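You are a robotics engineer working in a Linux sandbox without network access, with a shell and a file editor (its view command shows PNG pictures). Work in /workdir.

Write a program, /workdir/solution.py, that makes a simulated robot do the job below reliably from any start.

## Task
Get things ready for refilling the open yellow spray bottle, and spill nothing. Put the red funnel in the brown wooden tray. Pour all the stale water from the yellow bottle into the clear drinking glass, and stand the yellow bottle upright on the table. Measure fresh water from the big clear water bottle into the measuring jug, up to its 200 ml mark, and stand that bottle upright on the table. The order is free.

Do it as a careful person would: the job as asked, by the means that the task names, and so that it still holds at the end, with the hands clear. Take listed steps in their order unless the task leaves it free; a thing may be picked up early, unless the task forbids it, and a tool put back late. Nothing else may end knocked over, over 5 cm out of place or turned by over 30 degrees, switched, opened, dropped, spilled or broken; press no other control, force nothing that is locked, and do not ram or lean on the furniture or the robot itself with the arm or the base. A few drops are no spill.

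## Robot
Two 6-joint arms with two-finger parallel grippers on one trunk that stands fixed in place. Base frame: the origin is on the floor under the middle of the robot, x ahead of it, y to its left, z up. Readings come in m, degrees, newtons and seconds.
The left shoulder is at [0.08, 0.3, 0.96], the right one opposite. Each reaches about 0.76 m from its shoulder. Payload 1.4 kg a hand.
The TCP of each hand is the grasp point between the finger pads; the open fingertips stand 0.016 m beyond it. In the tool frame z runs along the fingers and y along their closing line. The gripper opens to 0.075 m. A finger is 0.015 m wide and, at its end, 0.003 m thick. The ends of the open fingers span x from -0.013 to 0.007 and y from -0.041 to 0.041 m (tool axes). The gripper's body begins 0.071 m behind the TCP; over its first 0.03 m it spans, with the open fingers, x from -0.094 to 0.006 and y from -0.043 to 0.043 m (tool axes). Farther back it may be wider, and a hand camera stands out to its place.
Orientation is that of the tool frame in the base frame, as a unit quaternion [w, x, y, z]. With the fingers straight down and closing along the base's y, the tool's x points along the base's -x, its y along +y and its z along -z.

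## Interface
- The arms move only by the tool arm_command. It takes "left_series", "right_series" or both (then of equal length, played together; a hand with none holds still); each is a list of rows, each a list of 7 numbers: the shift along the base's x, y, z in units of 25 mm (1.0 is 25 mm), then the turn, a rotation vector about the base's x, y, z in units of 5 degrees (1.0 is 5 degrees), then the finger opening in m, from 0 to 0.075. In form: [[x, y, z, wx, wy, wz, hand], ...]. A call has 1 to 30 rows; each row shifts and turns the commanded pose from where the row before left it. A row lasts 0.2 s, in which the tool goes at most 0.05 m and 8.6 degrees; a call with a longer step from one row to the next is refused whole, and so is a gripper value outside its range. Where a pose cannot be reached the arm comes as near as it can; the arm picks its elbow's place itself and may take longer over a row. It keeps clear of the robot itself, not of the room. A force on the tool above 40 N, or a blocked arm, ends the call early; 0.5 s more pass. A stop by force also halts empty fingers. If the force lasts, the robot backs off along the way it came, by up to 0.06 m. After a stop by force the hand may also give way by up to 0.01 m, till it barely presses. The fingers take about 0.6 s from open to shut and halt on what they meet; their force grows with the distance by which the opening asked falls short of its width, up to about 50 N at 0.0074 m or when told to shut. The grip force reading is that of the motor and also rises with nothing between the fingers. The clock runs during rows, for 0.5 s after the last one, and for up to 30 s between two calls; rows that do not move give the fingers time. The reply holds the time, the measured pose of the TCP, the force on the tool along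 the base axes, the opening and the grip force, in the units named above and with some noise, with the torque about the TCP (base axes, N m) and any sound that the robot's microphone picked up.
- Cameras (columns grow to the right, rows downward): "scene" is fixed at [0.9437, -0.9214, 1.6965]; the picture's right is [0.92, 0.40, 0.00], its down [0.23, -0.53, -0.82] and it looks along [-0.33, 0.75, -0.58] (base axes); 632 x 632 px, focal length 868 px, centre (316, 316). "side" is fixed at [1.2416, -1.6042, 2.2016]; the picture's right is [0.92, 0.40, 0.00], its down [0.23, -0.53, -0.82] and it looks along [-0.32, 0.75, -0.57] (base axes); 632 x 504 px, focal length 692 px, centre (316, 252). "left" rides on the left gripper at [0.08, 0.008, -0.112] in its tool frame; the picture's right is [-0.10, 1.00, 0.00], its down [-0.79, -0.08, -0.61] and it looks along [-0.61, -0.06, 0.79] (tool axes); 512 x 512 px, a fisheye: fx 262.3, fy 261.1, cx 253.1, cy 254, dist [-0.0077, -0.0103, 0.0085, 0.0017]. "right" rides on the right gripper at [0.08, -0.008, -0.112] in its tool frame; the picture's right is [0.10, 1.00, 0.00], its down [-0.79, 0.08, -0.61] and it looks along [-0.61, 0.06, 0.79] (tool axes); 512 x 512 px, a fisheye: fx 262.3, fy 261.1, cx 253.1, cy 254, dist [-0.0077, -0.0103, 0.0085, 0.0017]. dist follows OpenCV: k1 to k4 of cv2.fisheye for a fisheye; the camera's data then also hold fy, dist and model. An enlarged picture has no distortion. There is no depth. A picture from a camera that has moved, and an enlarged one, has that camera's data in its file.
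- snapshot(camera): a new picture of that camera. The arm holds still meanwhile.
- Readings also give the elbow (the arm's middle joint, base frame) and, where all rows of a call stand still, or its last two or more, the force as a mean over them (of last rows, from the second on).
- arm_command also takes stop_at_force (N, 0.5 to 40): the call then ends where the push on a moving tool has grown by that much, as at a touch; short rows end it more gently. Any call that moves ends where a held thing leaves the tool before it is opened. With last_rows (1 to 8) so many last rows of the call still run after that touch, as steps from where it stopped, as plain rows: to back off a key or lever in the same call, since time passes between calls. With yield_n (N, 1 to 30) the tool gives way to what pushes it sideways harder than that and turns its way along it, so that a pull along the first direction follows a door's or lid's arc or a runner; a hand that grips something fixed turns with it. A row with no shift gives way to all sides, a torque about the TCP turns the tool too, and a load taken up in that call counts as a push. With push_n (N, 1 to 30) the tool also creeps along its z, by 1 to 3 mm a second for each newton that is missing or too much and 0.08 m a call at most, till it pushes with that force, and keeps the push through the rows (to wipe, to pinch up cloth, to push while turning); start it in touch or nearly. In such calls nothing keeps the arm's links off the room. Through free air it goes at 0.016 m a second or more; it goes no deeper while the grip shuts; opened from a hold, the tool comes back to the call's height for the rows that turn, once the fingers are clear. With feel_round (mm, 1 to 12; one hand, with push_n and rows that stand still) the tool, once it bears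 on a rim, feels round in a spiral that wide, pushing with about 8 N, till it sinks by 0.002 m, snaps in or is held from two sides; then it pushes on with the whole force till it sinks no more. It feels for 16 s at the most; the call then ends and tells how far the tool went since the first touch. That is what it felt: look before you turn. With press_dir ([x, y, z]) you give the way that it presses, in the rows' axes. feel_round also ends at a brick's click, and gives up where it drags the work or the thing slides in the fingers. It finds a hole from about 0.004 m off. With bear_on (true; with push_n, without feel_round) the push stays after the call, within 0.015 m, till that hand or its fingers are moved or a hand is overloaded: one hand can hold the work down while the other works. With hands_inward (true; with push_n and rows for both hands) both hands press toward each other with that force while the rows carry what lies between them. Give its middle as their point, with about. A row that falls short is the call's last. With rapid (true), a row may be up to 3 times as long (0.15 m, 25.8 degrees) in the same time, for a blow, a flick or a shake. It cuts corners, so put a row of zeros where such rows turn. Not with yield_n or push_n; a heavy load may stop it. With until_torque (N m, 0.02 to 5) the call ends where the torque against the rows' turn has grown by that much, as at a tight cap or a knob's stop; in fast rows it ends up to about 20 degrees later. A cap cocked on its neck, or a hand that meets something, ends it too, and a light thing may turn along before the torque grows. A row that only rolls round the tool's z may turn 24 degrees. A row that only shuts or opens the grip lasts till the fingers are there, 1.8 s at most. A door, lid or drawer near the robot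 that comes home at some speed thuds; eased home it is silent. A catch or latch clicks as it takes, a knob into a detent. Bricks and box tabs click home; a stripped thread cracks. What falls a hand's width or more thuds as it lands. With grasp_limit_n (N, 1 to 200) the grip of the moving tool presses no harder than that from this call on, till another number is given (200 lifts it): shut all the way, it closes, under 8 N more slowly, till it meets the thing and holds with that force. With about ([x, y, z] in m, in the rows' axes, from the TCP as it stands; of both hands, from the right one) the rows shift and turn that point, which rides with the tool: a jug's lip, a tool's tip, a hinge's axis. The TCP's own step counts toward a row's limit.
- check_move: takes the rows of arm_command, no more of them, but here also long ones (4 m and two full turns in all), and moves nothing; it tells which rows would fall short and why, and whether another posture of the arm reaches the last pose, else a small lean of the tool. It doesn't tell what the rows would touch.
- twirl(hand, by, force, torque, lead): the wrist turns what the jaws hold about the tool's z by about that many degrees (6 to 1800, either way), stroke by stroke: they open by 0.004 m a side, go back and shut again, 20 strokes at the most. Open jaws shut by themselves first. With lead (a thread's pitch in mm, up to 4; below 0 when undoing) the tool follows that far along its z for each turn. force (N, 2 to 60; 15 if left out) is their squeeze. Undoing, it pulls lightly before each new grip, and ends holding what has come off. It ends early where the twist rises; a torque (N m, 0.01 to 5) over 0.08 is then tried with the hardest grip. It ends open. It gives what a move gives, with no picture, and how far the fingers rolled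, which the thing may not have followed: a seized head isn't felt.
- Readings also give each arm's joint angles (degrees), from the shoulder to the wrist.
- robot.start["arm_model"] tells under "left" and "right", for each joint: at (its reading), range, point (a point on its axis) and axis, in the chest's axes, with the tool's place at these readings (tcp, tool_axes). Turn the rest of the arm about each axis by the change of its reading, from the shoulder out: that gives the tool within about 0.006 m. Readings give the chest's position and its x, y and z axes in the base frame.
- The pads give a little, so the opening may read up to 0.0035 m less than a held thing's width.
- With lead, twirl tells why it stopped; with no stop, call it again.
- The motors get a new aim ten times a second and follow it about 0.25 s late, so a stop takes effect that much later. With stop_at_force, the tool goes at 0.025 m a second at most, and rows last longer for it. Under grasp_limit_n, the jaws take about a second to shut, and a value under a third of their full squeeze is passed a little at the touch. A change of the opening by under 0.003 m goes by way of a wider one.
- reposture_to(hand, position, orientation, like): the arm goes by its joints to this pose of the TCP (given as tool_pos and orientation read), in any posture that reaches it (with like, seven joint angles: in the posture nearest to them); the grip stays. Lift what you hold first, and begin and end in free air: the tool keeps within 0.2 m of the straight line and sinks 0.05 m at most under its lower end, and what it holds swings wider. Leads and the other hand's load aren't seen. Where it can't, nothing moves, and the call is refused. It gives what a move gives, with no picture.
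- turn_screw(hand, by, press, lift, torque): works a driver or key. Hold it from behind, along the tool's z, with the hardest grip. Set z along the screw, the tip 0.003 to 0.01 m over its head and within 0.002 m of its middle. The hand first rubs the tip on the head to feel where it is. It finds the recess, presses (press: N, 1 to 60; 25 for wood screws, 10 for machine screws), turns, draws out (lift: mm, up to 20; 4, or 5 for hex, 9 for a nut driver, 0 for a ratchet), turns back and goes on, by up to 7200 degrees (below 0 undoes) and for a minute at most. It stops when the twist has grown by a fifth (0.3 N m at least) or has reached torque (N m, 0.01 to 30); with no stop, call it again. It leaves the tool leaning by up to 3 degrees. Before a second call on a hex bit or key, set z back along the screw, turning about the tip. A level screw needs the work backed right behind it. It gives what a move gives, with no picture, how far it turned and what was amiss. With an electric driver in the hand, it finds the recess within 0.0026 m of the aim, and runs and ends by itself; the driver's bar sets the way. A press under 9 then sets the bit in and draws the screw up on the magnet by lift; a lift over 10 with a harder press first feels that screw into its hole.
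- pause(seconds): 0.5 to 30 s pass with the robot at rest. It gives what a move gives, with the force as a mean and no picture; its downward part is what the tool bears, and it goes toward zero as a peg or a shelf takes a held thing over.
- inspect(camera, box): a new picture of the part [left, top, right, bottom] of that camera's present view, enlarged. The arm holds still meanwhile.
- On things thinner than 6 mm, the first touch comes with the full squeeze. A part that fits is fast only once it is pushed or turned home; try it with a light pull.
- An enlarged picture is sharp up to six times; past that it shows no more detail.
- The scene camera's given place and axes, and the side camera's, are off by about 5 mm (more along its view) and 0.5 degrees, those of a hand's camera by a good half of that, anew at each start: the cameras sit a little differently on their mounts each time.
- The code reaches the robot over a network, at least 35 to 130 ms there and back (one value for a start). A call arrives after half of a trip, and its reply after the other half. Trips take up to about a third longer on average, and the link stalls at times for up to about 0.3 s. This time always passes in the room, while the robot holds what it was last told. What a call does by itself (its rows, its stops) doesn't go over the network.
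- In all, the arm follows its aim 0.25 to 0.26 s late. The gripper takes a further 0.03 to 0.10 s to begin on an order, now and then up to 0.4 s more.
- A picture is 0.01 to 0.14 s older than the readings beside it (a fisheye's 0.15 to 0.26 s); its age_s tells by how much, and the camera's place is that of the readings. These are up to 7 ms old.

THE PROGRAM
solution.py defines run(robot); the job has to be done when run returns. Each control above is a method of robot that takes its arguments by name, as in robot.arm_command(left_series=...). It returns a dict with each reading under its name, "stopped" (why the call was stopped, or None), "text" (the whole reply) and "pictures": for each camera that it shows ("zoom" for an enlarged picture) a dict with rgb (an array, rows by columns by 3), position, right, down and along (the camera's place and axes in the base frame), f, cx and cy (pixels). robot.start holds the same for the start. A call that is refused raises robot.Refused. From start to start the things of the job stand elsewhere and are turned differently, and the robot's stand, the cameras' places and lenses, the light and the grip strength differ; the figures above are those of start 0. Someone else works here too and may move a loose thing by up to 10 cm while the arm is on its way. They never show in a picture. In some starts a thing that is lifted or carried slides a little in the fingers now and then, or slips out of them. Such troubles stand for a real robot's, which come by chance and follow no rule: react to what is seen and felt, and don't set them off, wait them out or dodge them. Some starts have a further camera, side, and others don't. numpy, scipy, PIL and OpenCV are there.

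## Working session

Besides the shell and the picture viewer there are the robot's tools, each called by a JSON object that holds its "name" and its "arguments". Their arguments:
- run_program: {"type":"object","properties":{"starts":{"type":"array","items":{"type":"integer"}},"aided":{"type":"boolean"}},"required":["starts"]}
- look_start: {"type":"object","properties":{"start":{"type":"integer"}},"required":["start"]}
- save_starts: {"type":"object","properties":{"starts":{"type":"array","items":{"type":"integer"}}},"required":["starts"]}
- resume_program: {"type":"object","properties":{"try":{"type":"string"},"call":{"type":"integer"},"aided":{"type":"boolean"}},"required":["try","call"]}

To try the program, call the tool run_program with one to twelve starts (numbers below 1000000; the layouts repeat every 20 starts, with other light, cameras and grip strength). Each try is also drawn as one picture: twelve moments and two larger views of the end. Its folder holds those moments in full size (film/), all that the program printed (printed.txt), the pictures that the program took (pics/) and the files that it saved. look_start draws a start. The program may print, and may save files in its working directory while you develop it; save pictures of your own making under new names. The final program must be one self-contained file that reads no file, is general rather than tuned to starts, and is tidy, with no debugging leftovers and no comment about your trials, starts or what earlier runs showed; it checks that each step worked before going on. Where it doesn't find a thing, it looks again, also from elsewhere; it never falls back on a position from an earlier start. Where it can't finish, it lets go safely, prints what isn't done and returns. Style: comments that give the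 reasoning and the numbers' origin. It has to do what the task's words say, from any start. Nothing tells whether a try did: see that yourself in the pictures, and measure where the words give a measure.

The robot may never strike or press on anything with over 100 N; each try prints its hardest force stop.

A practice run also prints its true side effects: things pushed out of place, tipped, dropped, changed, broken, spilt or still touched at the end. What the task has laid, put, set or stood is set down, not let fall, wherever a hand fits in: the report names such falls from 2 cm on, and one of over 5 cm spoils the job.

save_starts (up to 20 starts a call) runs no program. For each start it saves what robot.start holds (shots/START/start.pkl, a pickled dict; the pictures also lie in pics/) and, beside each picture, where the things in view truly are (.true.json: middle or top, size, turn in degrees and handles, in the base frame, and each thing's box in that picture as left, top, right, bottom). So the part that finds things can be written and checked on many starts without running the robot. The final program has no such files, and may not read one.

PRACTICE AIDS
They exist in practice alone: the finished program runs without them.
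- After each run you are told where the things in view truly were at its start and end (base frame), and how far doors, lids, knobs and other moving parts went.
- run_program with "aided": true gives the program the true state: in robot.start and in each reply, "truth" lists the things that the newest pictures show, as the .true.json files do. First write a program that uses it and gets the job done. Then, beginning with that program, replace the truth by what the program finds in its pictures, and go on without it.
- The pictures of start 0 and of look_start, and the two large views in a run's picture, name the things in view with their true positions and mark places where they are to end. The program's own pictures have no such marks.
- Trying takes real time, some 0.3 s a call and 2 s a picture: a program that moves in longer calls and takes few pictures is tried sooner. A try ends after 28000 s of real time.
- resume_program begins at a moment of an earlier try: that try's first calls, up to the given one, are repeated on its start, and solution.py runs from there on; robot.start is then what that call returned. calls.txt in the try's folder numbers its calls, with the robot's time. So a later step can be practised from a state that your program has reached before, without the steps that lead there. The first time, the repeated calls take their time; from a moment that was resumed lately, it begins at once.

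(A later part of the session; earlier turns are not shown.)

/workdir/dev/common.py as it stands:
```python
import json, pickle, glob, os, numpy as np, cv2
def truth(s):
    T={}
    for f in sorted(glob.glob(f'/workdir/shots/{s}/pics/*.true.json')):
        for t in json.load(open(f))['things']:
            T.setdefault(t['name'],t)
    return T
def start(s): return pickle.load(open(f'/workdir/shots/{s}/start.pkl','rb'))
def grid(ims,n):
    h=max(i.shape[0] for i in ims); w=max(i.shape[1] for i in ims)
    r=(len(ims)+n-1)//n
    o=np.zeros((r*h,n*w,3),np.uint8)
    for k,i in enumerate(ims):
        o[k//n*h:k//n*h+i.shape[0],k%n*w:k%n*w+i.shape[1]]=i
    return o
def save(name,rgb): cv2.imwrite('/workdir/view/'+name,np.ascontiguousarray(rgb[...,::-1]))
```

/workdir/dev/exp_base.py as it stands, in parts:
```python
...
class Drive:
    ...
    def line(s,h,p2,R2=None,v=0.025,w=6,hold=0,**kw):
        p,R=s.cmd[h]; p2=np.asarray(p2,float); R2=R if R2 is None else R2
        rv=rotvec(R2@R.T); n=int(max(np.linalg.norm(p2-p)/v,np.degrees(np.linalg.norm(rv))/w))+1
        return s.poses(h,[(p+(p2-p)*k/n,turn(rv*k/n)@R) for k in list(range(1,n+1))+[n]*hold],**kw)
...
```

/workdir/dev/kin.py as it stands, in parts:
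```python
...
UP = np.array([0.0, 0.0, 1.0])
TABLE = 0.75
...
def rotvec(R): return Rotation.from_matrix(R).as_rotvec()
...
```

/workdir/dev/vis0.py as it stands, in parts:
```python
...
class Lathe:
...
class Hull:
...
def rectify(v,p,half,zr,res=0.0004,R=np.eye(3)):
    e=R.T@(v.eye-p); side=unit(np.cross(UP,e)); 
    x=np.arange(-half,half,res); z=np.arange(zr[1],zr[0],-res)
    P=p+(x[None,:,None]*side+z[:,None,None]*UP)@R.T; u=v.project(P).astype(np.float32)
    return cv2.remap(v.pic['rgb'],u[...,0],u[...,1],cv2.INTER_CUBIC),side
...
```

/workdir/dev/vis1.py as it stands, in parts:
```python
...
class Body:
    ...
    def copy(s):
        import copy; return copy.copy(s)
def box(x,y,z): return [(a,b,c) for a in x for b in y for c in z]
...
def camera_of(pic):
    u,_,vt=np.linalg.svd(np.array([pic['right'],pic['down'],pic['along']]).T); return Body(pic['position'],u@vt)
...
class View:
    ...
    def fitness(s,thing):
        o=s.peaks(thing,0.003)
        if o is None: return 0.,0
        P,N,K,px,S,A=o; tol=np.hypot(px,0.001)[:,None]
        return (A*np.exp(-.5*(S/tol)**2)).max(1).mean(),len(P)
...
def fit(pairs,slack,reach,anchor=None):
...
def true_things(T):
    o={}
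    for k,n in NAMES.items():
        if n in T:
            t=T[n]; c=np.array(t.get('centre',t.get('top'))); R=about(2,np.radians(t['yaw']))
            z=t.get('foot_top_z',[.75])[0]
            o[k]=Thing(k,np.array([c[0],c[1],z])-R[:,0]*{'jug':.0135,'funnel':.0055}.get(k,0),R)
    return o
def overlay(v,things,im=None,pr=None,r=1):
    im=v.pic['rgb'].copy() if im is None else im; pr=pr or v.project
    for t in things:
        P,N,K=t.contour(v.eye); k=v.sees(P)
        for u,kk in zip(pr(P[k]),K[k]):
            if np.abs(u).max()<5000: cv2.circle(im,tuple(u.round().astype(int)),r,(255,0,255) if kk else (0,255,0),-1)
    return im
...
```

View /workdir/view/a.png

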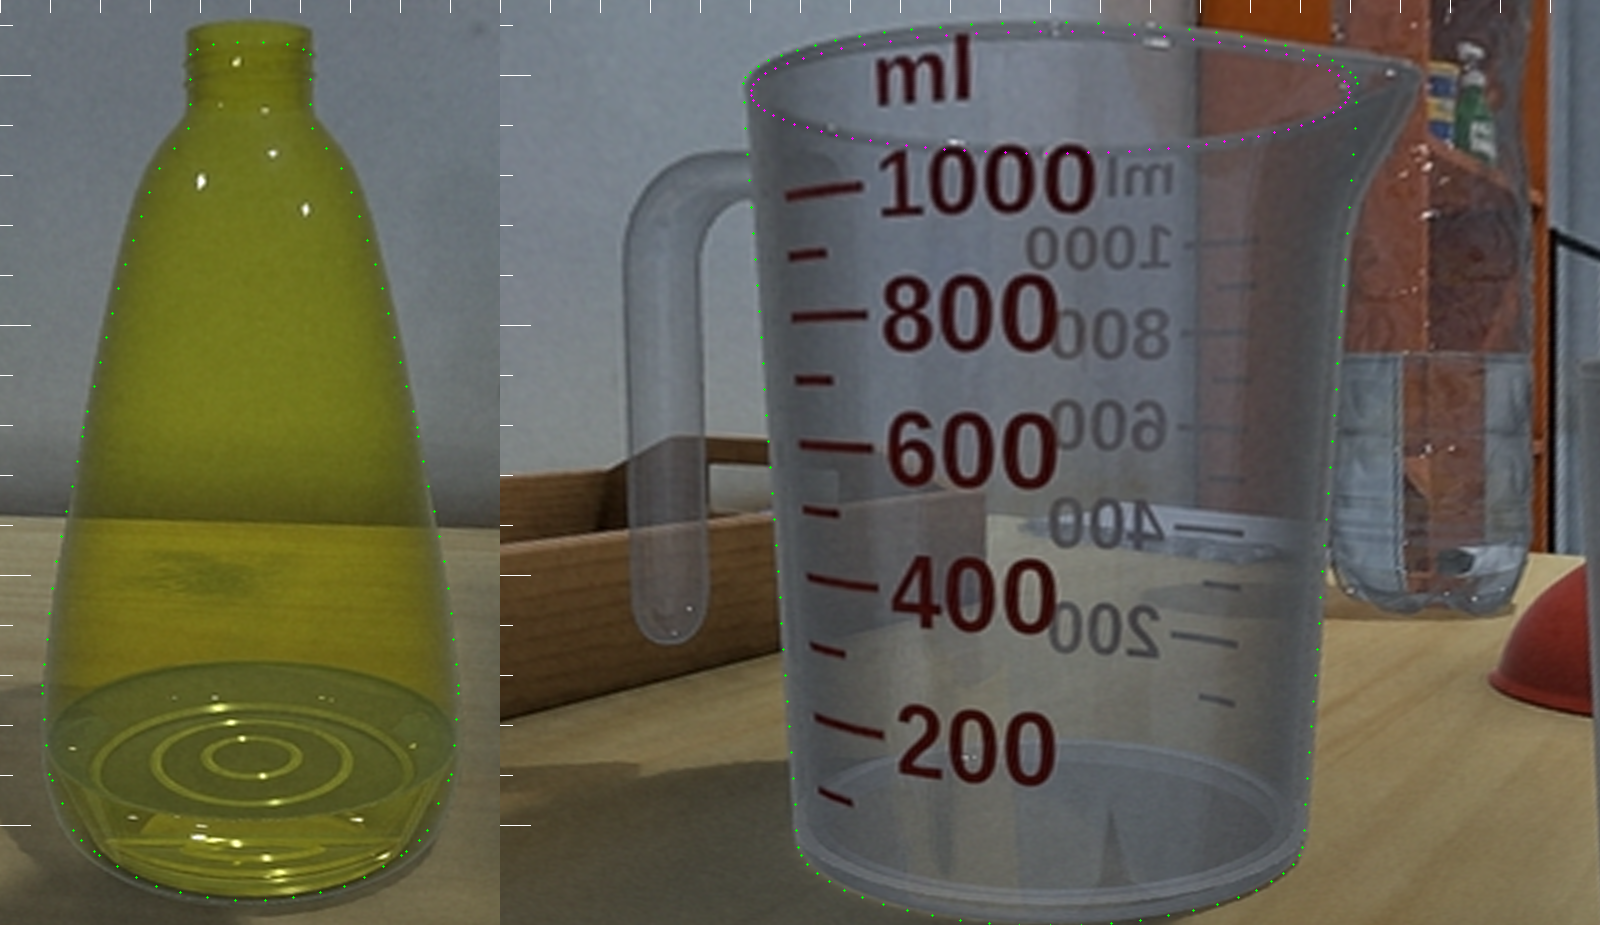

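```bash
cd /workdir/dev; python3 - <<'EOF'
import re
s=open('vis1.py').read()
a=s.index("SH={"); b=s.index("TINT=")
s=s[:a]+"""SH={'funnel':Lathe([(0,40),(2,39),(4,36.8),(10,35),(16,32),(22,28),(28,22.3),(33,16.2),(37,10.7),(41,7.3),(50,6),(63.5,4.6)]),
'yellow':Lathe([(0,29),(3,34.5),(8,38.5),(16,40.3),(28,39.8),(45,37.8),(70,33.5),(100,27.3),(118,23),(128,19.5),(134,15),(138,12.3),(154,12.3)]),
'glass':Lathe([(0,35),(92,39.5)],[(91,38.3)]),'jug':Lathe([(0,49.7),(145,60)],[(144,58.8)]),
'bottle':Lathe([(0,25),(4,31),(12,36.3),(25,39),(135,39),(155,38.2),(170,36.8),(180,34.9),(190,33.7),(200,34.4),(212,36.1),(228,37.8),(245,37.4),(260,34.2),(275,27.5),(286,20.4),(294,14),(316,12.5)]),
'tray':Hull(box((-.158,.158),(-.107,.107),[0])+box((-.159,.159),(-.11,.11),[.046])+box((-.16,.16),(-.045,.045),[.062])),
'beam':Hull(box((-.0776,.1625),(-.432,.432),(.794,.857)))}
"""+s[b:]
open('vis1.py','w').write(s)
EOF
cat > t6.py <<'EOF'
from common import *; from vis1 import *
np.set_printoptions(precision=1,suppress=True,linewidth=190)
G=pickle.load(open('groups.pkl','rb')); T=true_things(truth(19)); T1=true_things(truth(1))
V=[[View(pic,Body(p,R)) for pic,p,R in g] for g in G]
L=pickle.load(open('/workdir/runs/004_start19/out.pkl','rb'))
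def show(v,t,half,zr,res=.0002):
    im,side=rectify(v,t.p,half,zr,res); k=.001/res
    for z in range(int(zr[0]*100)*10,int(zr[1]*1000),10): cv2.line(im,(0,int((zr[1]*1000-z)*k)),(12 if z%50 else 30,int((zr[1]*1000-z)*k)),(255,255,255),1)
    for x in np.arange(0,im.shape[1],10*k).astype(int): cv2.line(im,(x,0),(x,12),(255,255,255),1)
    n=np.cross(side,UP)
    def pr(P):
        X=v.eye+(P-v.eye)*(((t.p-v.eye)@n)/((P-v.eye)@n))[:,None]; return np.stack([im.shape[1]/2+(X-t.p)@side/res,(zr[1]-X[:,2]+TABLE)/res],-1)
    return overlay(v,[t],im,pr)
ims=[]
for g in (12,13):
    best=None; v,w=V[g]; w.cam=v.cam; c0=camera_of(v.pic); p0,R0=v.cam.p.copy(),v.cam.R.copy()
    for dx in (0,.006,.012,.018):
      for dz in (0,-.003,.003):
        v.cam.p,v.cam.R=p0+[dx,0,dz],R0.copy()
        fit([(w,T['yellow']),(w,T['tray']),(v,T['tray'])],{v.cam:[.01]*3+[.03]*3},.004); f=w.fitness(T['yellow'])[0]+w.fitness(T['tray'])[0]
        if best is None or f>best[0]: best=(f,v.cam.p.copy(),v.cam.R.copy())
    f,v.cam.p,v.cam.R=best; print(f,(v.cam.p-c0.p)*1000,np.degrees(rotvec(v.cam.R@c0.R.T)))
    ims.append(show(w,T['yellow'],.05,(-.02,.165)))
v=View(L[3*0+35]['pic'],V[14][0].cam); ims.append(show(v,T['bottle'],.05,(.135,.32)))
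save('a.png',np.hstack(ims))
EOF
python3 t6.py
```

```text
1.2546477475116522 [-11.1  -0.4 -16. ] [ 0.  -5.1 -0.2]
1.355920442221172 [-8.2 -2.  -7.6] [-0.2 -3.8 -0.5]
```

View /workdir/view/a.png

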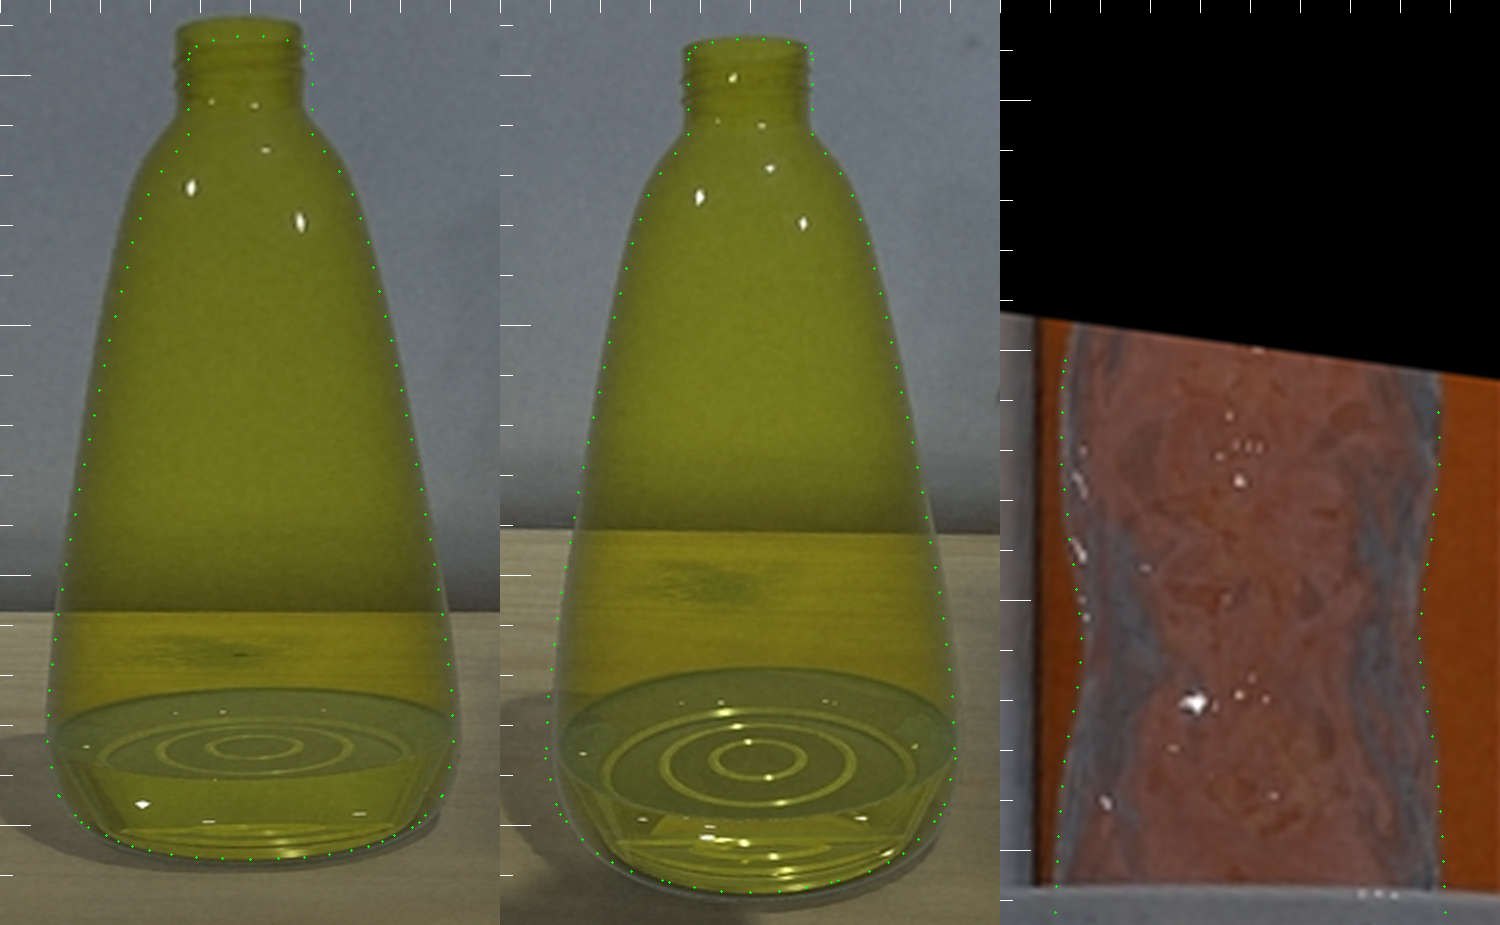

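```bash
cd /workdir; ls -la . dev view | head -120
```

```text
.:
total 48
drwxr-xr-x  8 agent agent  4096 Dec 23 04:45 .
drwxr-xr-x 22 root  root   4096 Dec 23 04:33 ..
drwxr-xr-x  2 agent agent  4096 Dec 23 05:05 dev
drwxr-xr-x  2 agent agent  4096 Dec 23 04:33 pics
drwxr-xr-x  5 agent agent  4096 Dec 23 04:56 runs
drwxr-xr-x 22 agent agent  4096 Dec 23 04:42 shots
-rw-r--r--  1 agent agent 13670 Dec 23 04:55 solution.py
drwxr-xr-x  3 agent agent  4096 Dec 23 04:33 start0
drwxr-xr-x  2 agent agent  4096 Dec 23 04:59 view

dev:
total 48980
drwxr-xr-x 2 agent agent     4096 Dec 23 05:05 .
drwxr-xr-x 8 agent agent     4096 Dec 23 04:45 ..
-rw-r--r-- 1 agent agent      403 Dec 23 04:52 body.py
-rw-r--r-- 1 agent agent      659 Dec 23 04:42 common.py
-rw-r--r-- 1 agent agent     1023 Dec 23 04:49 e1.py
-rw-r--r-- 1 agent agent     1398 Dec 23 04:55 e2.py
-rw-r--r-- 1 agent agent     2789 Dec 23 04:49 exp_base.py
-rw-r--r-- 1 agent agent     1381 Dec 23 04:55 fake.py
-rw-r--r-- 1 agent agent 50045035 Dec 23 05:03 groups.pkl
-rw-r--r-- 1 agent agent     3020 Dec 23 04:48 kin.py
-rw-r--r-- 1 agent agent     1093 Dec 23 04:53 ov1.py
-rw-r--r-- 1 agent agent     1302 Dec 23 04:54 ov2.py
-rw-r--r-- 1 agent agent     6463 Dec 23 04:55 plan0.py
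-rw-r--r-- 1 agent agent      443 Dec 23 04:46 sheet.py
-rw-r--r-- 1 agent agent      450 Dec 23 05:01 t1.py
-rw-r--r-- 1 agent agent      469 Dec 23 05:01 t2.py
-rw-r--r-- 1 agent agent      779 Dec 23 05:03 t3.py
-rw-r--r-- 1 agent agent     3388 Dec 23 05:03 t4.py
-rw-r--r-- 1 agent agent     2799 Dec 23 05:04 t5.py
-rw-r--r-- 1 agent agent     1573 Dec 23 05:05 t6.py
-rw-r--r-- 1 agent agent     4743 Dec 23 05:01 vis0.py
-rw-r--r-- 1 agent agent     8843 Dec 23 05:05 vis1.py

view:
total 20224
drwxr-xr-x 2 agent agent    4096 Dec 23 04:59 .
drwxr-xr-x 8 agent agent    4096 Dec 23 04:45 ..
-rw-r--r-- 1 agent agent 1046684 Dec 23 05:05 a.png
-rw-r--r-- 1 agent agent  992842 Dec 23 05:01 b.png
-rw-r--r-- 1 agent agent 1974438 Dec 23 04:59 c.png
-rw-r--r-- 1 agent agent 2406844 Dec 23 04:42 scenes0.png
-rw-r--r-- 1 agent agent 2424991 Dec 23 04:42 scenes12.png
-rw-r--r-- 1 agent agent 2507872 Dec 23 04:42 scenes16.png
-rw-r--r-- 1 agent agent 2490422 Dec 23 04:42 scenes4.png
-rw-r--r-- 1 agent agent 2423079 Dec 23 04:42 scenes8.png
-rw-r--r-- 1 agent agent 3029861 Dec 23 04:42 sides.png
-rw-r--r-- 1 agent agent 1376789 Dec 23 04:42 z1.png
```

```bash
cd /workdir/dev; cat kin.py exp_base.py plan0.py
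```

```text
import numpy as np, cv2
from scipy.spatial.transform import Rotation

UP = np.array([0.0, 0.0, 1.0])
TABLE = 0.75
SIGN = {"left": 1.0, "right": -1.0}
def unit(v): 
    v=np.asarray(v,float); return v/np.linalg.norm(v,axis=-1,keepdims=True)
def turn(rv): return Rotation.from_rotvec(rv).as_matrix()
def rotvec(R): return Rotation.from_matrix(R).as_rotvec()
def about(axis, a):
    a=np.asarray(a,float); c,s=np.cos(a),np.sin(a)
    R=np.zeros(a.shape+(3,3)); i,j=(axis+1)%3,(axis+2)%3
    R[...,axis,axis]=1; R[...,i,i]=c; R[...,j,j]=c; R[...,i,j]=-s; R[...,j,i]=s
    return R
def limits(side):
    lo=np.array([-148,-88,2,-88,-88,-118.]); hi=np.array([173,118,175,88,88,118.])
    if side=='left': lo[0],hi[0]=-173,148
    return np.radians(lo),np.radians(hi)
def frames(side,q):
    q=np.asarray(q,float)
    base=np.array([0.06,0.3*SIGN[side],0.96])
    R0=about(2,q[...,0])
    R1=R0@about(1,q[...,1]); p1=base+R0@np.array([0.02,0,0])
    R2=R0@about(1,q[...,1]+q[...,2]); p2=p1+R1@np.array([0,0,0.264])
    R3=R0@about(1,q[...,1]+q[...,2]+q[...,3]); p3=p2+R2@np.array([-0.06,0,0.245])
    w=p3+R3@np.array([0,0,0.074])
    R4=R3@about(0,q[...,4]); R5=R4@about(2,q[...,5])
    p5=w+R5@np.array([0.044,0,0.1663])
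    return [(p1,R1),(p2,R2),(p3,R3),(w,R4),(p5,R5)]
def fk(side,q): return frames(side,q)[-1]
def ik(side,p,R):
    p=np.asarray(p,float)
    w=p-R@np.array([0.044,0,0.1663])-np.array([0.06,0.3*SIGN[side],0.96])
    q0=np.arctan2(w[...,1],w[...,0])
    L=np.swapaxes(about(2,q0),-1,-2)@R
    pitch=np.arctan2(L[...,0,2],L[...,2,2])
    pitch=np.where(pitch<-0.5,pitch+2*np.pi,pitch)
    yaw=np.arcsin(np.clip(-L[...,1,2],-1,1))
    roll=np.arctan2(L[...,1,0],L[...,1,1])
    r=np.hypot(w[...,0],w[...,1])-0.02-0.074*np.sin(pitch); h=w[...,2]-0.074*np.cos(pitch)
    a,b,off=0.264,np.hypot(0.06,0.245),np.arctan2(0.06,0.245)
    c=(r*r+h*h-a*a-b*b)/(2*a*b)
    bend=np.where(np.abs(c)<=1,np.arccos(np.clip(c,-1,1)),np.nan)
    q1=np.arctan2(r,h)-np.arctan2(b*np.sin(bend),a+b*np.cos(bend))
    q2=bend+off
    return np.stack([q0,q1,q2,pitch-q1-q2,yaw,roll],-1)
def joints(r,side):
    a=np.radians(r[side+'_joint angles']); s=-SIGN[side]
    return np.array([s*a[0],a[1],a[3],a[4],s*(a[5]-np.pi/2),s*a[6]])
def readpose(r,side):
    w,x,y,z=r[side+'_orientation']
    return np.array(r[side+'_tool_pos']),Rotation.from_quat([x,y,z,w]).as_matrix()
def project(c,P):
    R=np.array([c['right'],c['down'],c['along']]); d=(np.asarray(P)-np.asarray(c['position']))@R.T
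    if c.get('model')=='fisheye':
        r=np.hypot(d[...,0],d[...,1])+1e-12; t=np.arctan2(r,d[...,2]); k=c['dist']
        td=t*(1+k[0]*t**2+k[1]*t**4+k[2]*t**6+k[3]*t**8)
        return np.stack([c['cx']+c['f']*td*d[...,0]/r,c['cy']+c['fy']*td*d[...,1]/r],-1)
    return np.stack([c['cx']+c['f']*d[...,0]/d[...,2],c['cy']+c['f']*d[...,1]/d[...,2]],-1)
def hand_R(az,pitch,roll=0):
    """fingers toward azimuth az, pitched down by pitch (deg)"""
    return about(2,np.radians(az))@about(1,np.radians(90+pitch))@about(2,np.radians(roll))
import pickle, time
LOG=[]
class Drive:
    def __init__(s,robot):
        s.robot=robot; s.r=robot.start
        s.cmd={h:readpose(s.r,h) for h in SIGN}; s.grip={h:0.075 for h in SIGN}
    def poses(s,h,poses,**kw):
        rows=[]; p,R=s.cmd[h]
        for p2,R2 in poses:
            rows.append([*map(float,(p2-p)/0.025),*map(float,np.degrees(rotvec(R2@R.T))/5),s.grip[h]]); p,R=p2,R2
        s.cmd[h]=(p,R)
        for i in range(0,len(rows),30):
            s.r=s.robot.arm_command(**{h+'_series':rows[i:i+30]},**kw)
            if s.r['stopped']: print('STOP',s.r['text']); break
        return s.r
    def line(s,h,p2,R2=None,v=0.025,w=6,hold=0,**kw):
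        p,R=s.cmd[h]; p2=np.asarray(p2,float); R2=R if R2 is None else R2
        rv=rotvec(R2@R.T); n=int(max(np.linalg.norm(p2-p)/v,np.degrees(np.linalg.norm(rv))/w))+1
        return s.poses(h,[(p+(p2-p)*k/n,turn(rv*k/n)@R) for k in list(range(1,n+1))+[n]*hold],**kw)
    def jmove(s,h,q2,v=0.03,w=7,hold=0):
        q=ik(h,*s.cmd[h]); n=1
        while True:
            P,R=fk(h,q+(q2-q)*np.linspace(0,1,n+1)[:,None])
            if np.linalg.norm(np.diff(P,axis=0),axis=1).max()<v and np.degrees(np.linalg.norm(rotvec(R[1:]@np.swapaxes(R[:-1],1,2)),axis=1)).max()<w: break
            n+=1
        return s.poses(h,list(zip(P[1:],R[1:]))+[(P[-1],R[-1])]*hold)
    def err(s,h,tag=''):
        p,R=readpose(s.r,h); pc,Rc=s.cmd[h]
        print(tag,h,'t',s.r['time'],'read-cmd mm',np.round((p-pc)*1000,1),'deg',np.round(np.degrees(rotvec(R@Rc.T)),2),'dq',np.round(np.degrees(joints(s.r,h)-ik(h,pc,Rc)),2),'q',np.round(np.degrees(joints(s.r,h)),1),'F',s.r[h+'_ft_force'],s.r[h+'_wrist_torque'],'w',s.r[h+'_gripper_width'],s.r[h+'_gripper_force'])
    def snap(s,cam,tag=''):
        r=s.robot.snapshot(camera=cam); c=r['pictures'][cam]
        LOG.append(dict(tag=tag,cam=cam,pic=c,r={k:v for k,v in s.r.items() if k!='pictures'},truth=r.get('truth'))); return c
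    def zoom(s,cam,P,h,tag=''):
        c=s.robot.start['pictures'][cam]
        if cam in SIGN:
            c=dict(c); p0,R0=readpose(s.robot.start,cam); p,R=readpose(s.r,cam); D=R@R0.T
            c['position']=p+D@(c['position']-p0)
            for k in ('right','down','along'): c[k]=D@c[k]
        u=project(c,P); d=c['f']*h/np.linalg.norm(P-c['position'])
        H,W=c['rgb'].shape[:2]
        box=[int(max(0,u[0]-d)),int(max(0,u[1]-d)),int(min(W,u[0]+d)),int(min(H,u[1]+d))]
        try: r=s.robot.inspect(camera=cam,box=box)
        except s.robot.Refused as e: print('refused',e); return
        c=r['pictures']['zoom']
        LOG.append(dict(tag=tag,cam=cam,pic=c,r={k:v for k,v in s.r.items() if k!='pictures'},truth=r.get('truth'))); return c
def dump(): pickle.dump(LOG,open('out.pkl','wb'))
def things(r): return {t['name']:t for t in r['truth']}
def _row(a,b,n,r): return [(*(np.array(a)+(np.array(b)-np.array(a))*t),r) for t in np.linspace(0,1,n)]
UPPER=np.array(_row((0,0,.03),(0,0,.264),6,.043))
FORE=np.array([(-.025,0,.0,.046)]+_row((-.06,0,.04),(-.06,0,.205),5,.042))
WRIST=np.array([(0,-.012,0,.042),(0,.012,0,.042),(0,-.015,.03,.033),(0,.015,.03,.033),(-.06,0,.07,.046)])
PALM=np.array(_row((-.044,0,-.17),(-.044,0,-.115),3,.032)+[(x,y,-.092,.024) for x in(-.015,-.072) for y in(-.024,.024)])
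STALK=np.array(_row((.012,0,-.122),(.06,0,-.122),3,.012)+[(.088,0,-.124,.019)])
FINGER=np.array([(-.001,.002,.009,.008),(-.006,.004,-.008,.013),(-.012,.006,-.03,.018),(-.01,.008,-.056,.018),(-.04,.008,-.054,.02),(-.066,.008,-.066,.018),(-.086,.008,-.07,.014)])
def hand_balls(w):
    f=FINGER+[0,w/2,0,0]
    return np.vstack([PALM,STALK,f,f*[1,-1,1,1]])
def balls(side,q,w=0.075):
    F=frames(side,q); out=[];rad=[]
    for (p,R),B in zip((F[0],F[1],F[2],F[4]),(UPPER,FORE,WRIST,hand_balls(w))):
        out.append(p[...,None,:]+np.swapaxes(R@B[:,:3].T,-1,-2)); rad.append(B[:,3])
    return np.concatenate(out,-2),np.concatenate(rad)
def boxd(P,c,yaw,half):
    d=np.abs((P-c)@about(2,yaw))-half
    return np.linalg.norm(np.maximum(d,0),axis=-1)+np.minimum(d.max(-1),0)
class World:
    def __init__(s,T):
        cyl=[]
        for n,L in (('funnel',[(.045,.035),(.008,.064)]),('yellow spray bottle',[(.041,.06),(.03,.125),(.015,.154)]),('tumbler',[(.04,.092)]),('big water bottle',[(.039,.27),(.018,.316)]),('measuring jug',[(.061,.145)])):
            if n in T:
                x,y,_=T[n]['centre']; cyl+=[(x,y,r,TABLE+h) for r,h in L]
        if 'measuring jug' in T:
            c=np.array(T['measuring jug']['centre']); a=np.radians(T['measuring jug']['yaw']); e=np.array([np.cos(a),np.sin(a),0])
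            for k,r in((.075,.015),(.09,.015),(-.055,.02)): cyl.append((*(c+k*e)[:2],r,.895))
        cyl+=[(-.04,0,.035,2.0)]
        s.cyl=np.array(cyl); t=T['tray']; s.tray=(np.array(t['top'])+[0,0,.022],np.radians(t['yaw'])); s.other=None
        s.back=np.array([-np.sin(s.tray[1]),np.cos(s.tray[1]),0])
    def clear(s,side,q,w=0.075):
        q=np.atleast_2d(q); P,r=balls(side,q,w)
        d=np.hypot(np.maximum(np.hypot(P[...,0,None]-s.cyl[:,0],P[...,1,None]-s.cyl[:,1])-s.cyl[:,2],0),np.maximum(P[...,2,None]-s.cyl[:,3],0)).min(-1)
        d=np.minimum(d,P[...,2]-TABLE-0.015)
        d=np.minimum(d,boxd(P,s.tray[0],s.tray[1],np.array([.16,.11,.031])))
        d=np.minimum(d,boxd(P,np.array([.04,0,.83]),0.,np.array([.12,.43,.03])))
        d=np.minimum(d,0.08-(P-s.tray[0])@s.back)
        if s.other is not None:
            d=np.minimum(d,(np.linalg.norm(P[:,:,None]-s.other[0],axis=-1)-s.other[1]).min(-1)-.01)
        d=(d-r).min(-1)
        own=(np.linalg.norm(P[:,12:,None]-P[:,None,:4],axis=-1)-r[12:,None]-r[:4]).min((1,2))
        own=np.minimum(own,(np.hypot(P[:,12:,0]-.06,P[:,12:,1]-.3*SIGN[side])-r[12:]-.045+np.maximum(P[:,12:,2]-1.0,0)).min(1))
        own=np.minimum(own,(np.linalg.norm(P[:,24:28,None]-P[:,None,6:17],axis=-1)-r[24:28,None]-r[6:17]).min((1,2))+.015)
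        lo,hi=limits(side); ok=((q>lo+.04)&(q<hi-.04)).all(-1)&(q[:,2]>np.radians(28))&(np.abs(q[:,4])<np.radians(80))
        wr=np.hypot(*(frames(side,q)[3][0][:,:2]-[.06,.3*SIGN[side]]).T)
        w3=frames(side,q)[3][0]; rad=(w3[:,0]-.06)*np.cos(q[:,0])+(w3[:,1]-.3*SIGN[side])*np.sin(q[:,0])
        pit=q[:,1:4].sum(1)
        return np.where(ok&(rad>.08)&(pit>0),np.minimum(d,own),-1)
WT=np.array([.45,.45,.4,.25,.18,.13])
def route(W,side,a,b,margin=0.025,seed=0):
    rng=np.random.default_rng(seed); ca,cb=W.clear(side,np.array([a,b]))
    def free(p,q):
        n=int(np.linalg.norm((q-p)*WT)/0.012)+2; Q=np.linspace(p,q,n)
        need=np.minimum(margin,np.minimum(ca-.003+.15*np.linalg.norm((Q-a)*WT,axis=1),cb-.003+.15*np.linalg.norm((Q-b)*WT,axis=1)))
        ok=W.clear(side,Q)>=need
        return Q[:n if ok.all() else ok.argmin()],ok.all()
    if free(a,b)[1]: return [a,b]
    lo,hi=limits(side); lo[0],hi[0]=-1.6,1.6; lo[1]=-.8
    trees=[([a],[-1]),([b],[-1])]
    def grow(t,goal):
        i=int(np.linalg.norm((np.array(t[0])-goal)*WT,axis=1).argmin()); Q,ok=free(t[0][i],goal)
        if len(Q)<2: return False,False
        t[0].append(Q[-1] if ok else Q[max(1,len(Q)*3//4)-0 if len(Q)>2 else 1]); t[1].append(i); return True,ok
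    for it in range(1500):
        t,u=trees[it%2],trees[1-it%2]
        if grow(t,rng.uniform(lo,hi))[0] and grow(u,t[0][-1])[1]:
            P=[]
            for t in trees:
                i=len(t[0])-1; p=[]
                while i>=0: p.append(t[0][i]); i=t[1][i]
                P.append(p)
            P=P[0][::-1]+P[1][1:]
            for k in range(80):
                if len(P)<3: break
                i,j=sorted(rng.choice(len(P)-1,2,replace=False))
                p=P[i]+(P[i+1]-P[i])*rng.random()**2; q=P[j+1]+(P[j]-P[j+1])*rng.random()**2
                if free(p,q)[1]: P=P[:i+1]+[p,q]+P[j+1:]
            out=[P[0]];i=0
            while i<len(P)-1:
                j=len(P)-1
                while j>i+1 and not free(P[i],P[j])[1]: j-=1
                out.append(P[j]); i=j
            return out
CAMP=np.array([.08,0,-.112]); CAMD=np.array([-.61,0,.79])
def lift(d):
    for h in SIGN:
        p,R=d.cmd[h]; poses=[]; pitch=0; rad=unit([p[0]-.06,p[1]-.3*SIGN[h],0]); ax=np.cross(rad,UP)
        for z in np.arange(p[2]+.02,1.15,.02):
            while True:
                R2=turn(ax*np.radians(pitch))@R; q=ik(h,np.array([p[0],p[1],z]),R2)
                if q[3]<np.radians(82): break
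                pitch+=1
            poses.append((np.array([p[0],p[1],z]),R2))
        d.poses(h,poses)
def goto(d,W,h,q):
    o='left' if h=='right' else 'right'; W.other=balls(o,ik(o,*d.cmd[o]))
    P=route(W,h,ik(h,*d.cmd[h]),q)
    if P is None: print('no route'); return False
    for k in P[1:]: d.jmove(h,k,v=.04,w=8,hold=1)
    return True
def views(W,h,P,dist,elev,n=4000,seed=0,pitches=(0,90),roll=20,margin=.03):
    """hand postures whose camera sees P"""
    rng=np.random.default_rng(seed)
    az=rng.uniform(-120,120,n); el=rng.uniform(*elev,n); D=rng.uniform(*dist,n)
    look=np.stack([np.cos(np.radians(az))*np.cos(np.radians(el)),np.sin(np.radians(az))*np.cos(np.radians(el)),-np.sin(np.radians(el))],-1)
    R=hand_R(az+rng.uniform(-12,12,n),el+rng.uniform(*pitches,n),rng.uniform(-roll,roll,n))
    cam=P-look*D[:,None]; q=ik(h,cam-R@CAMP,R); ok=np.isfinite(q).all(1); q=q[ok]
    c=W.clear(h,q); return q[c>margin]
```

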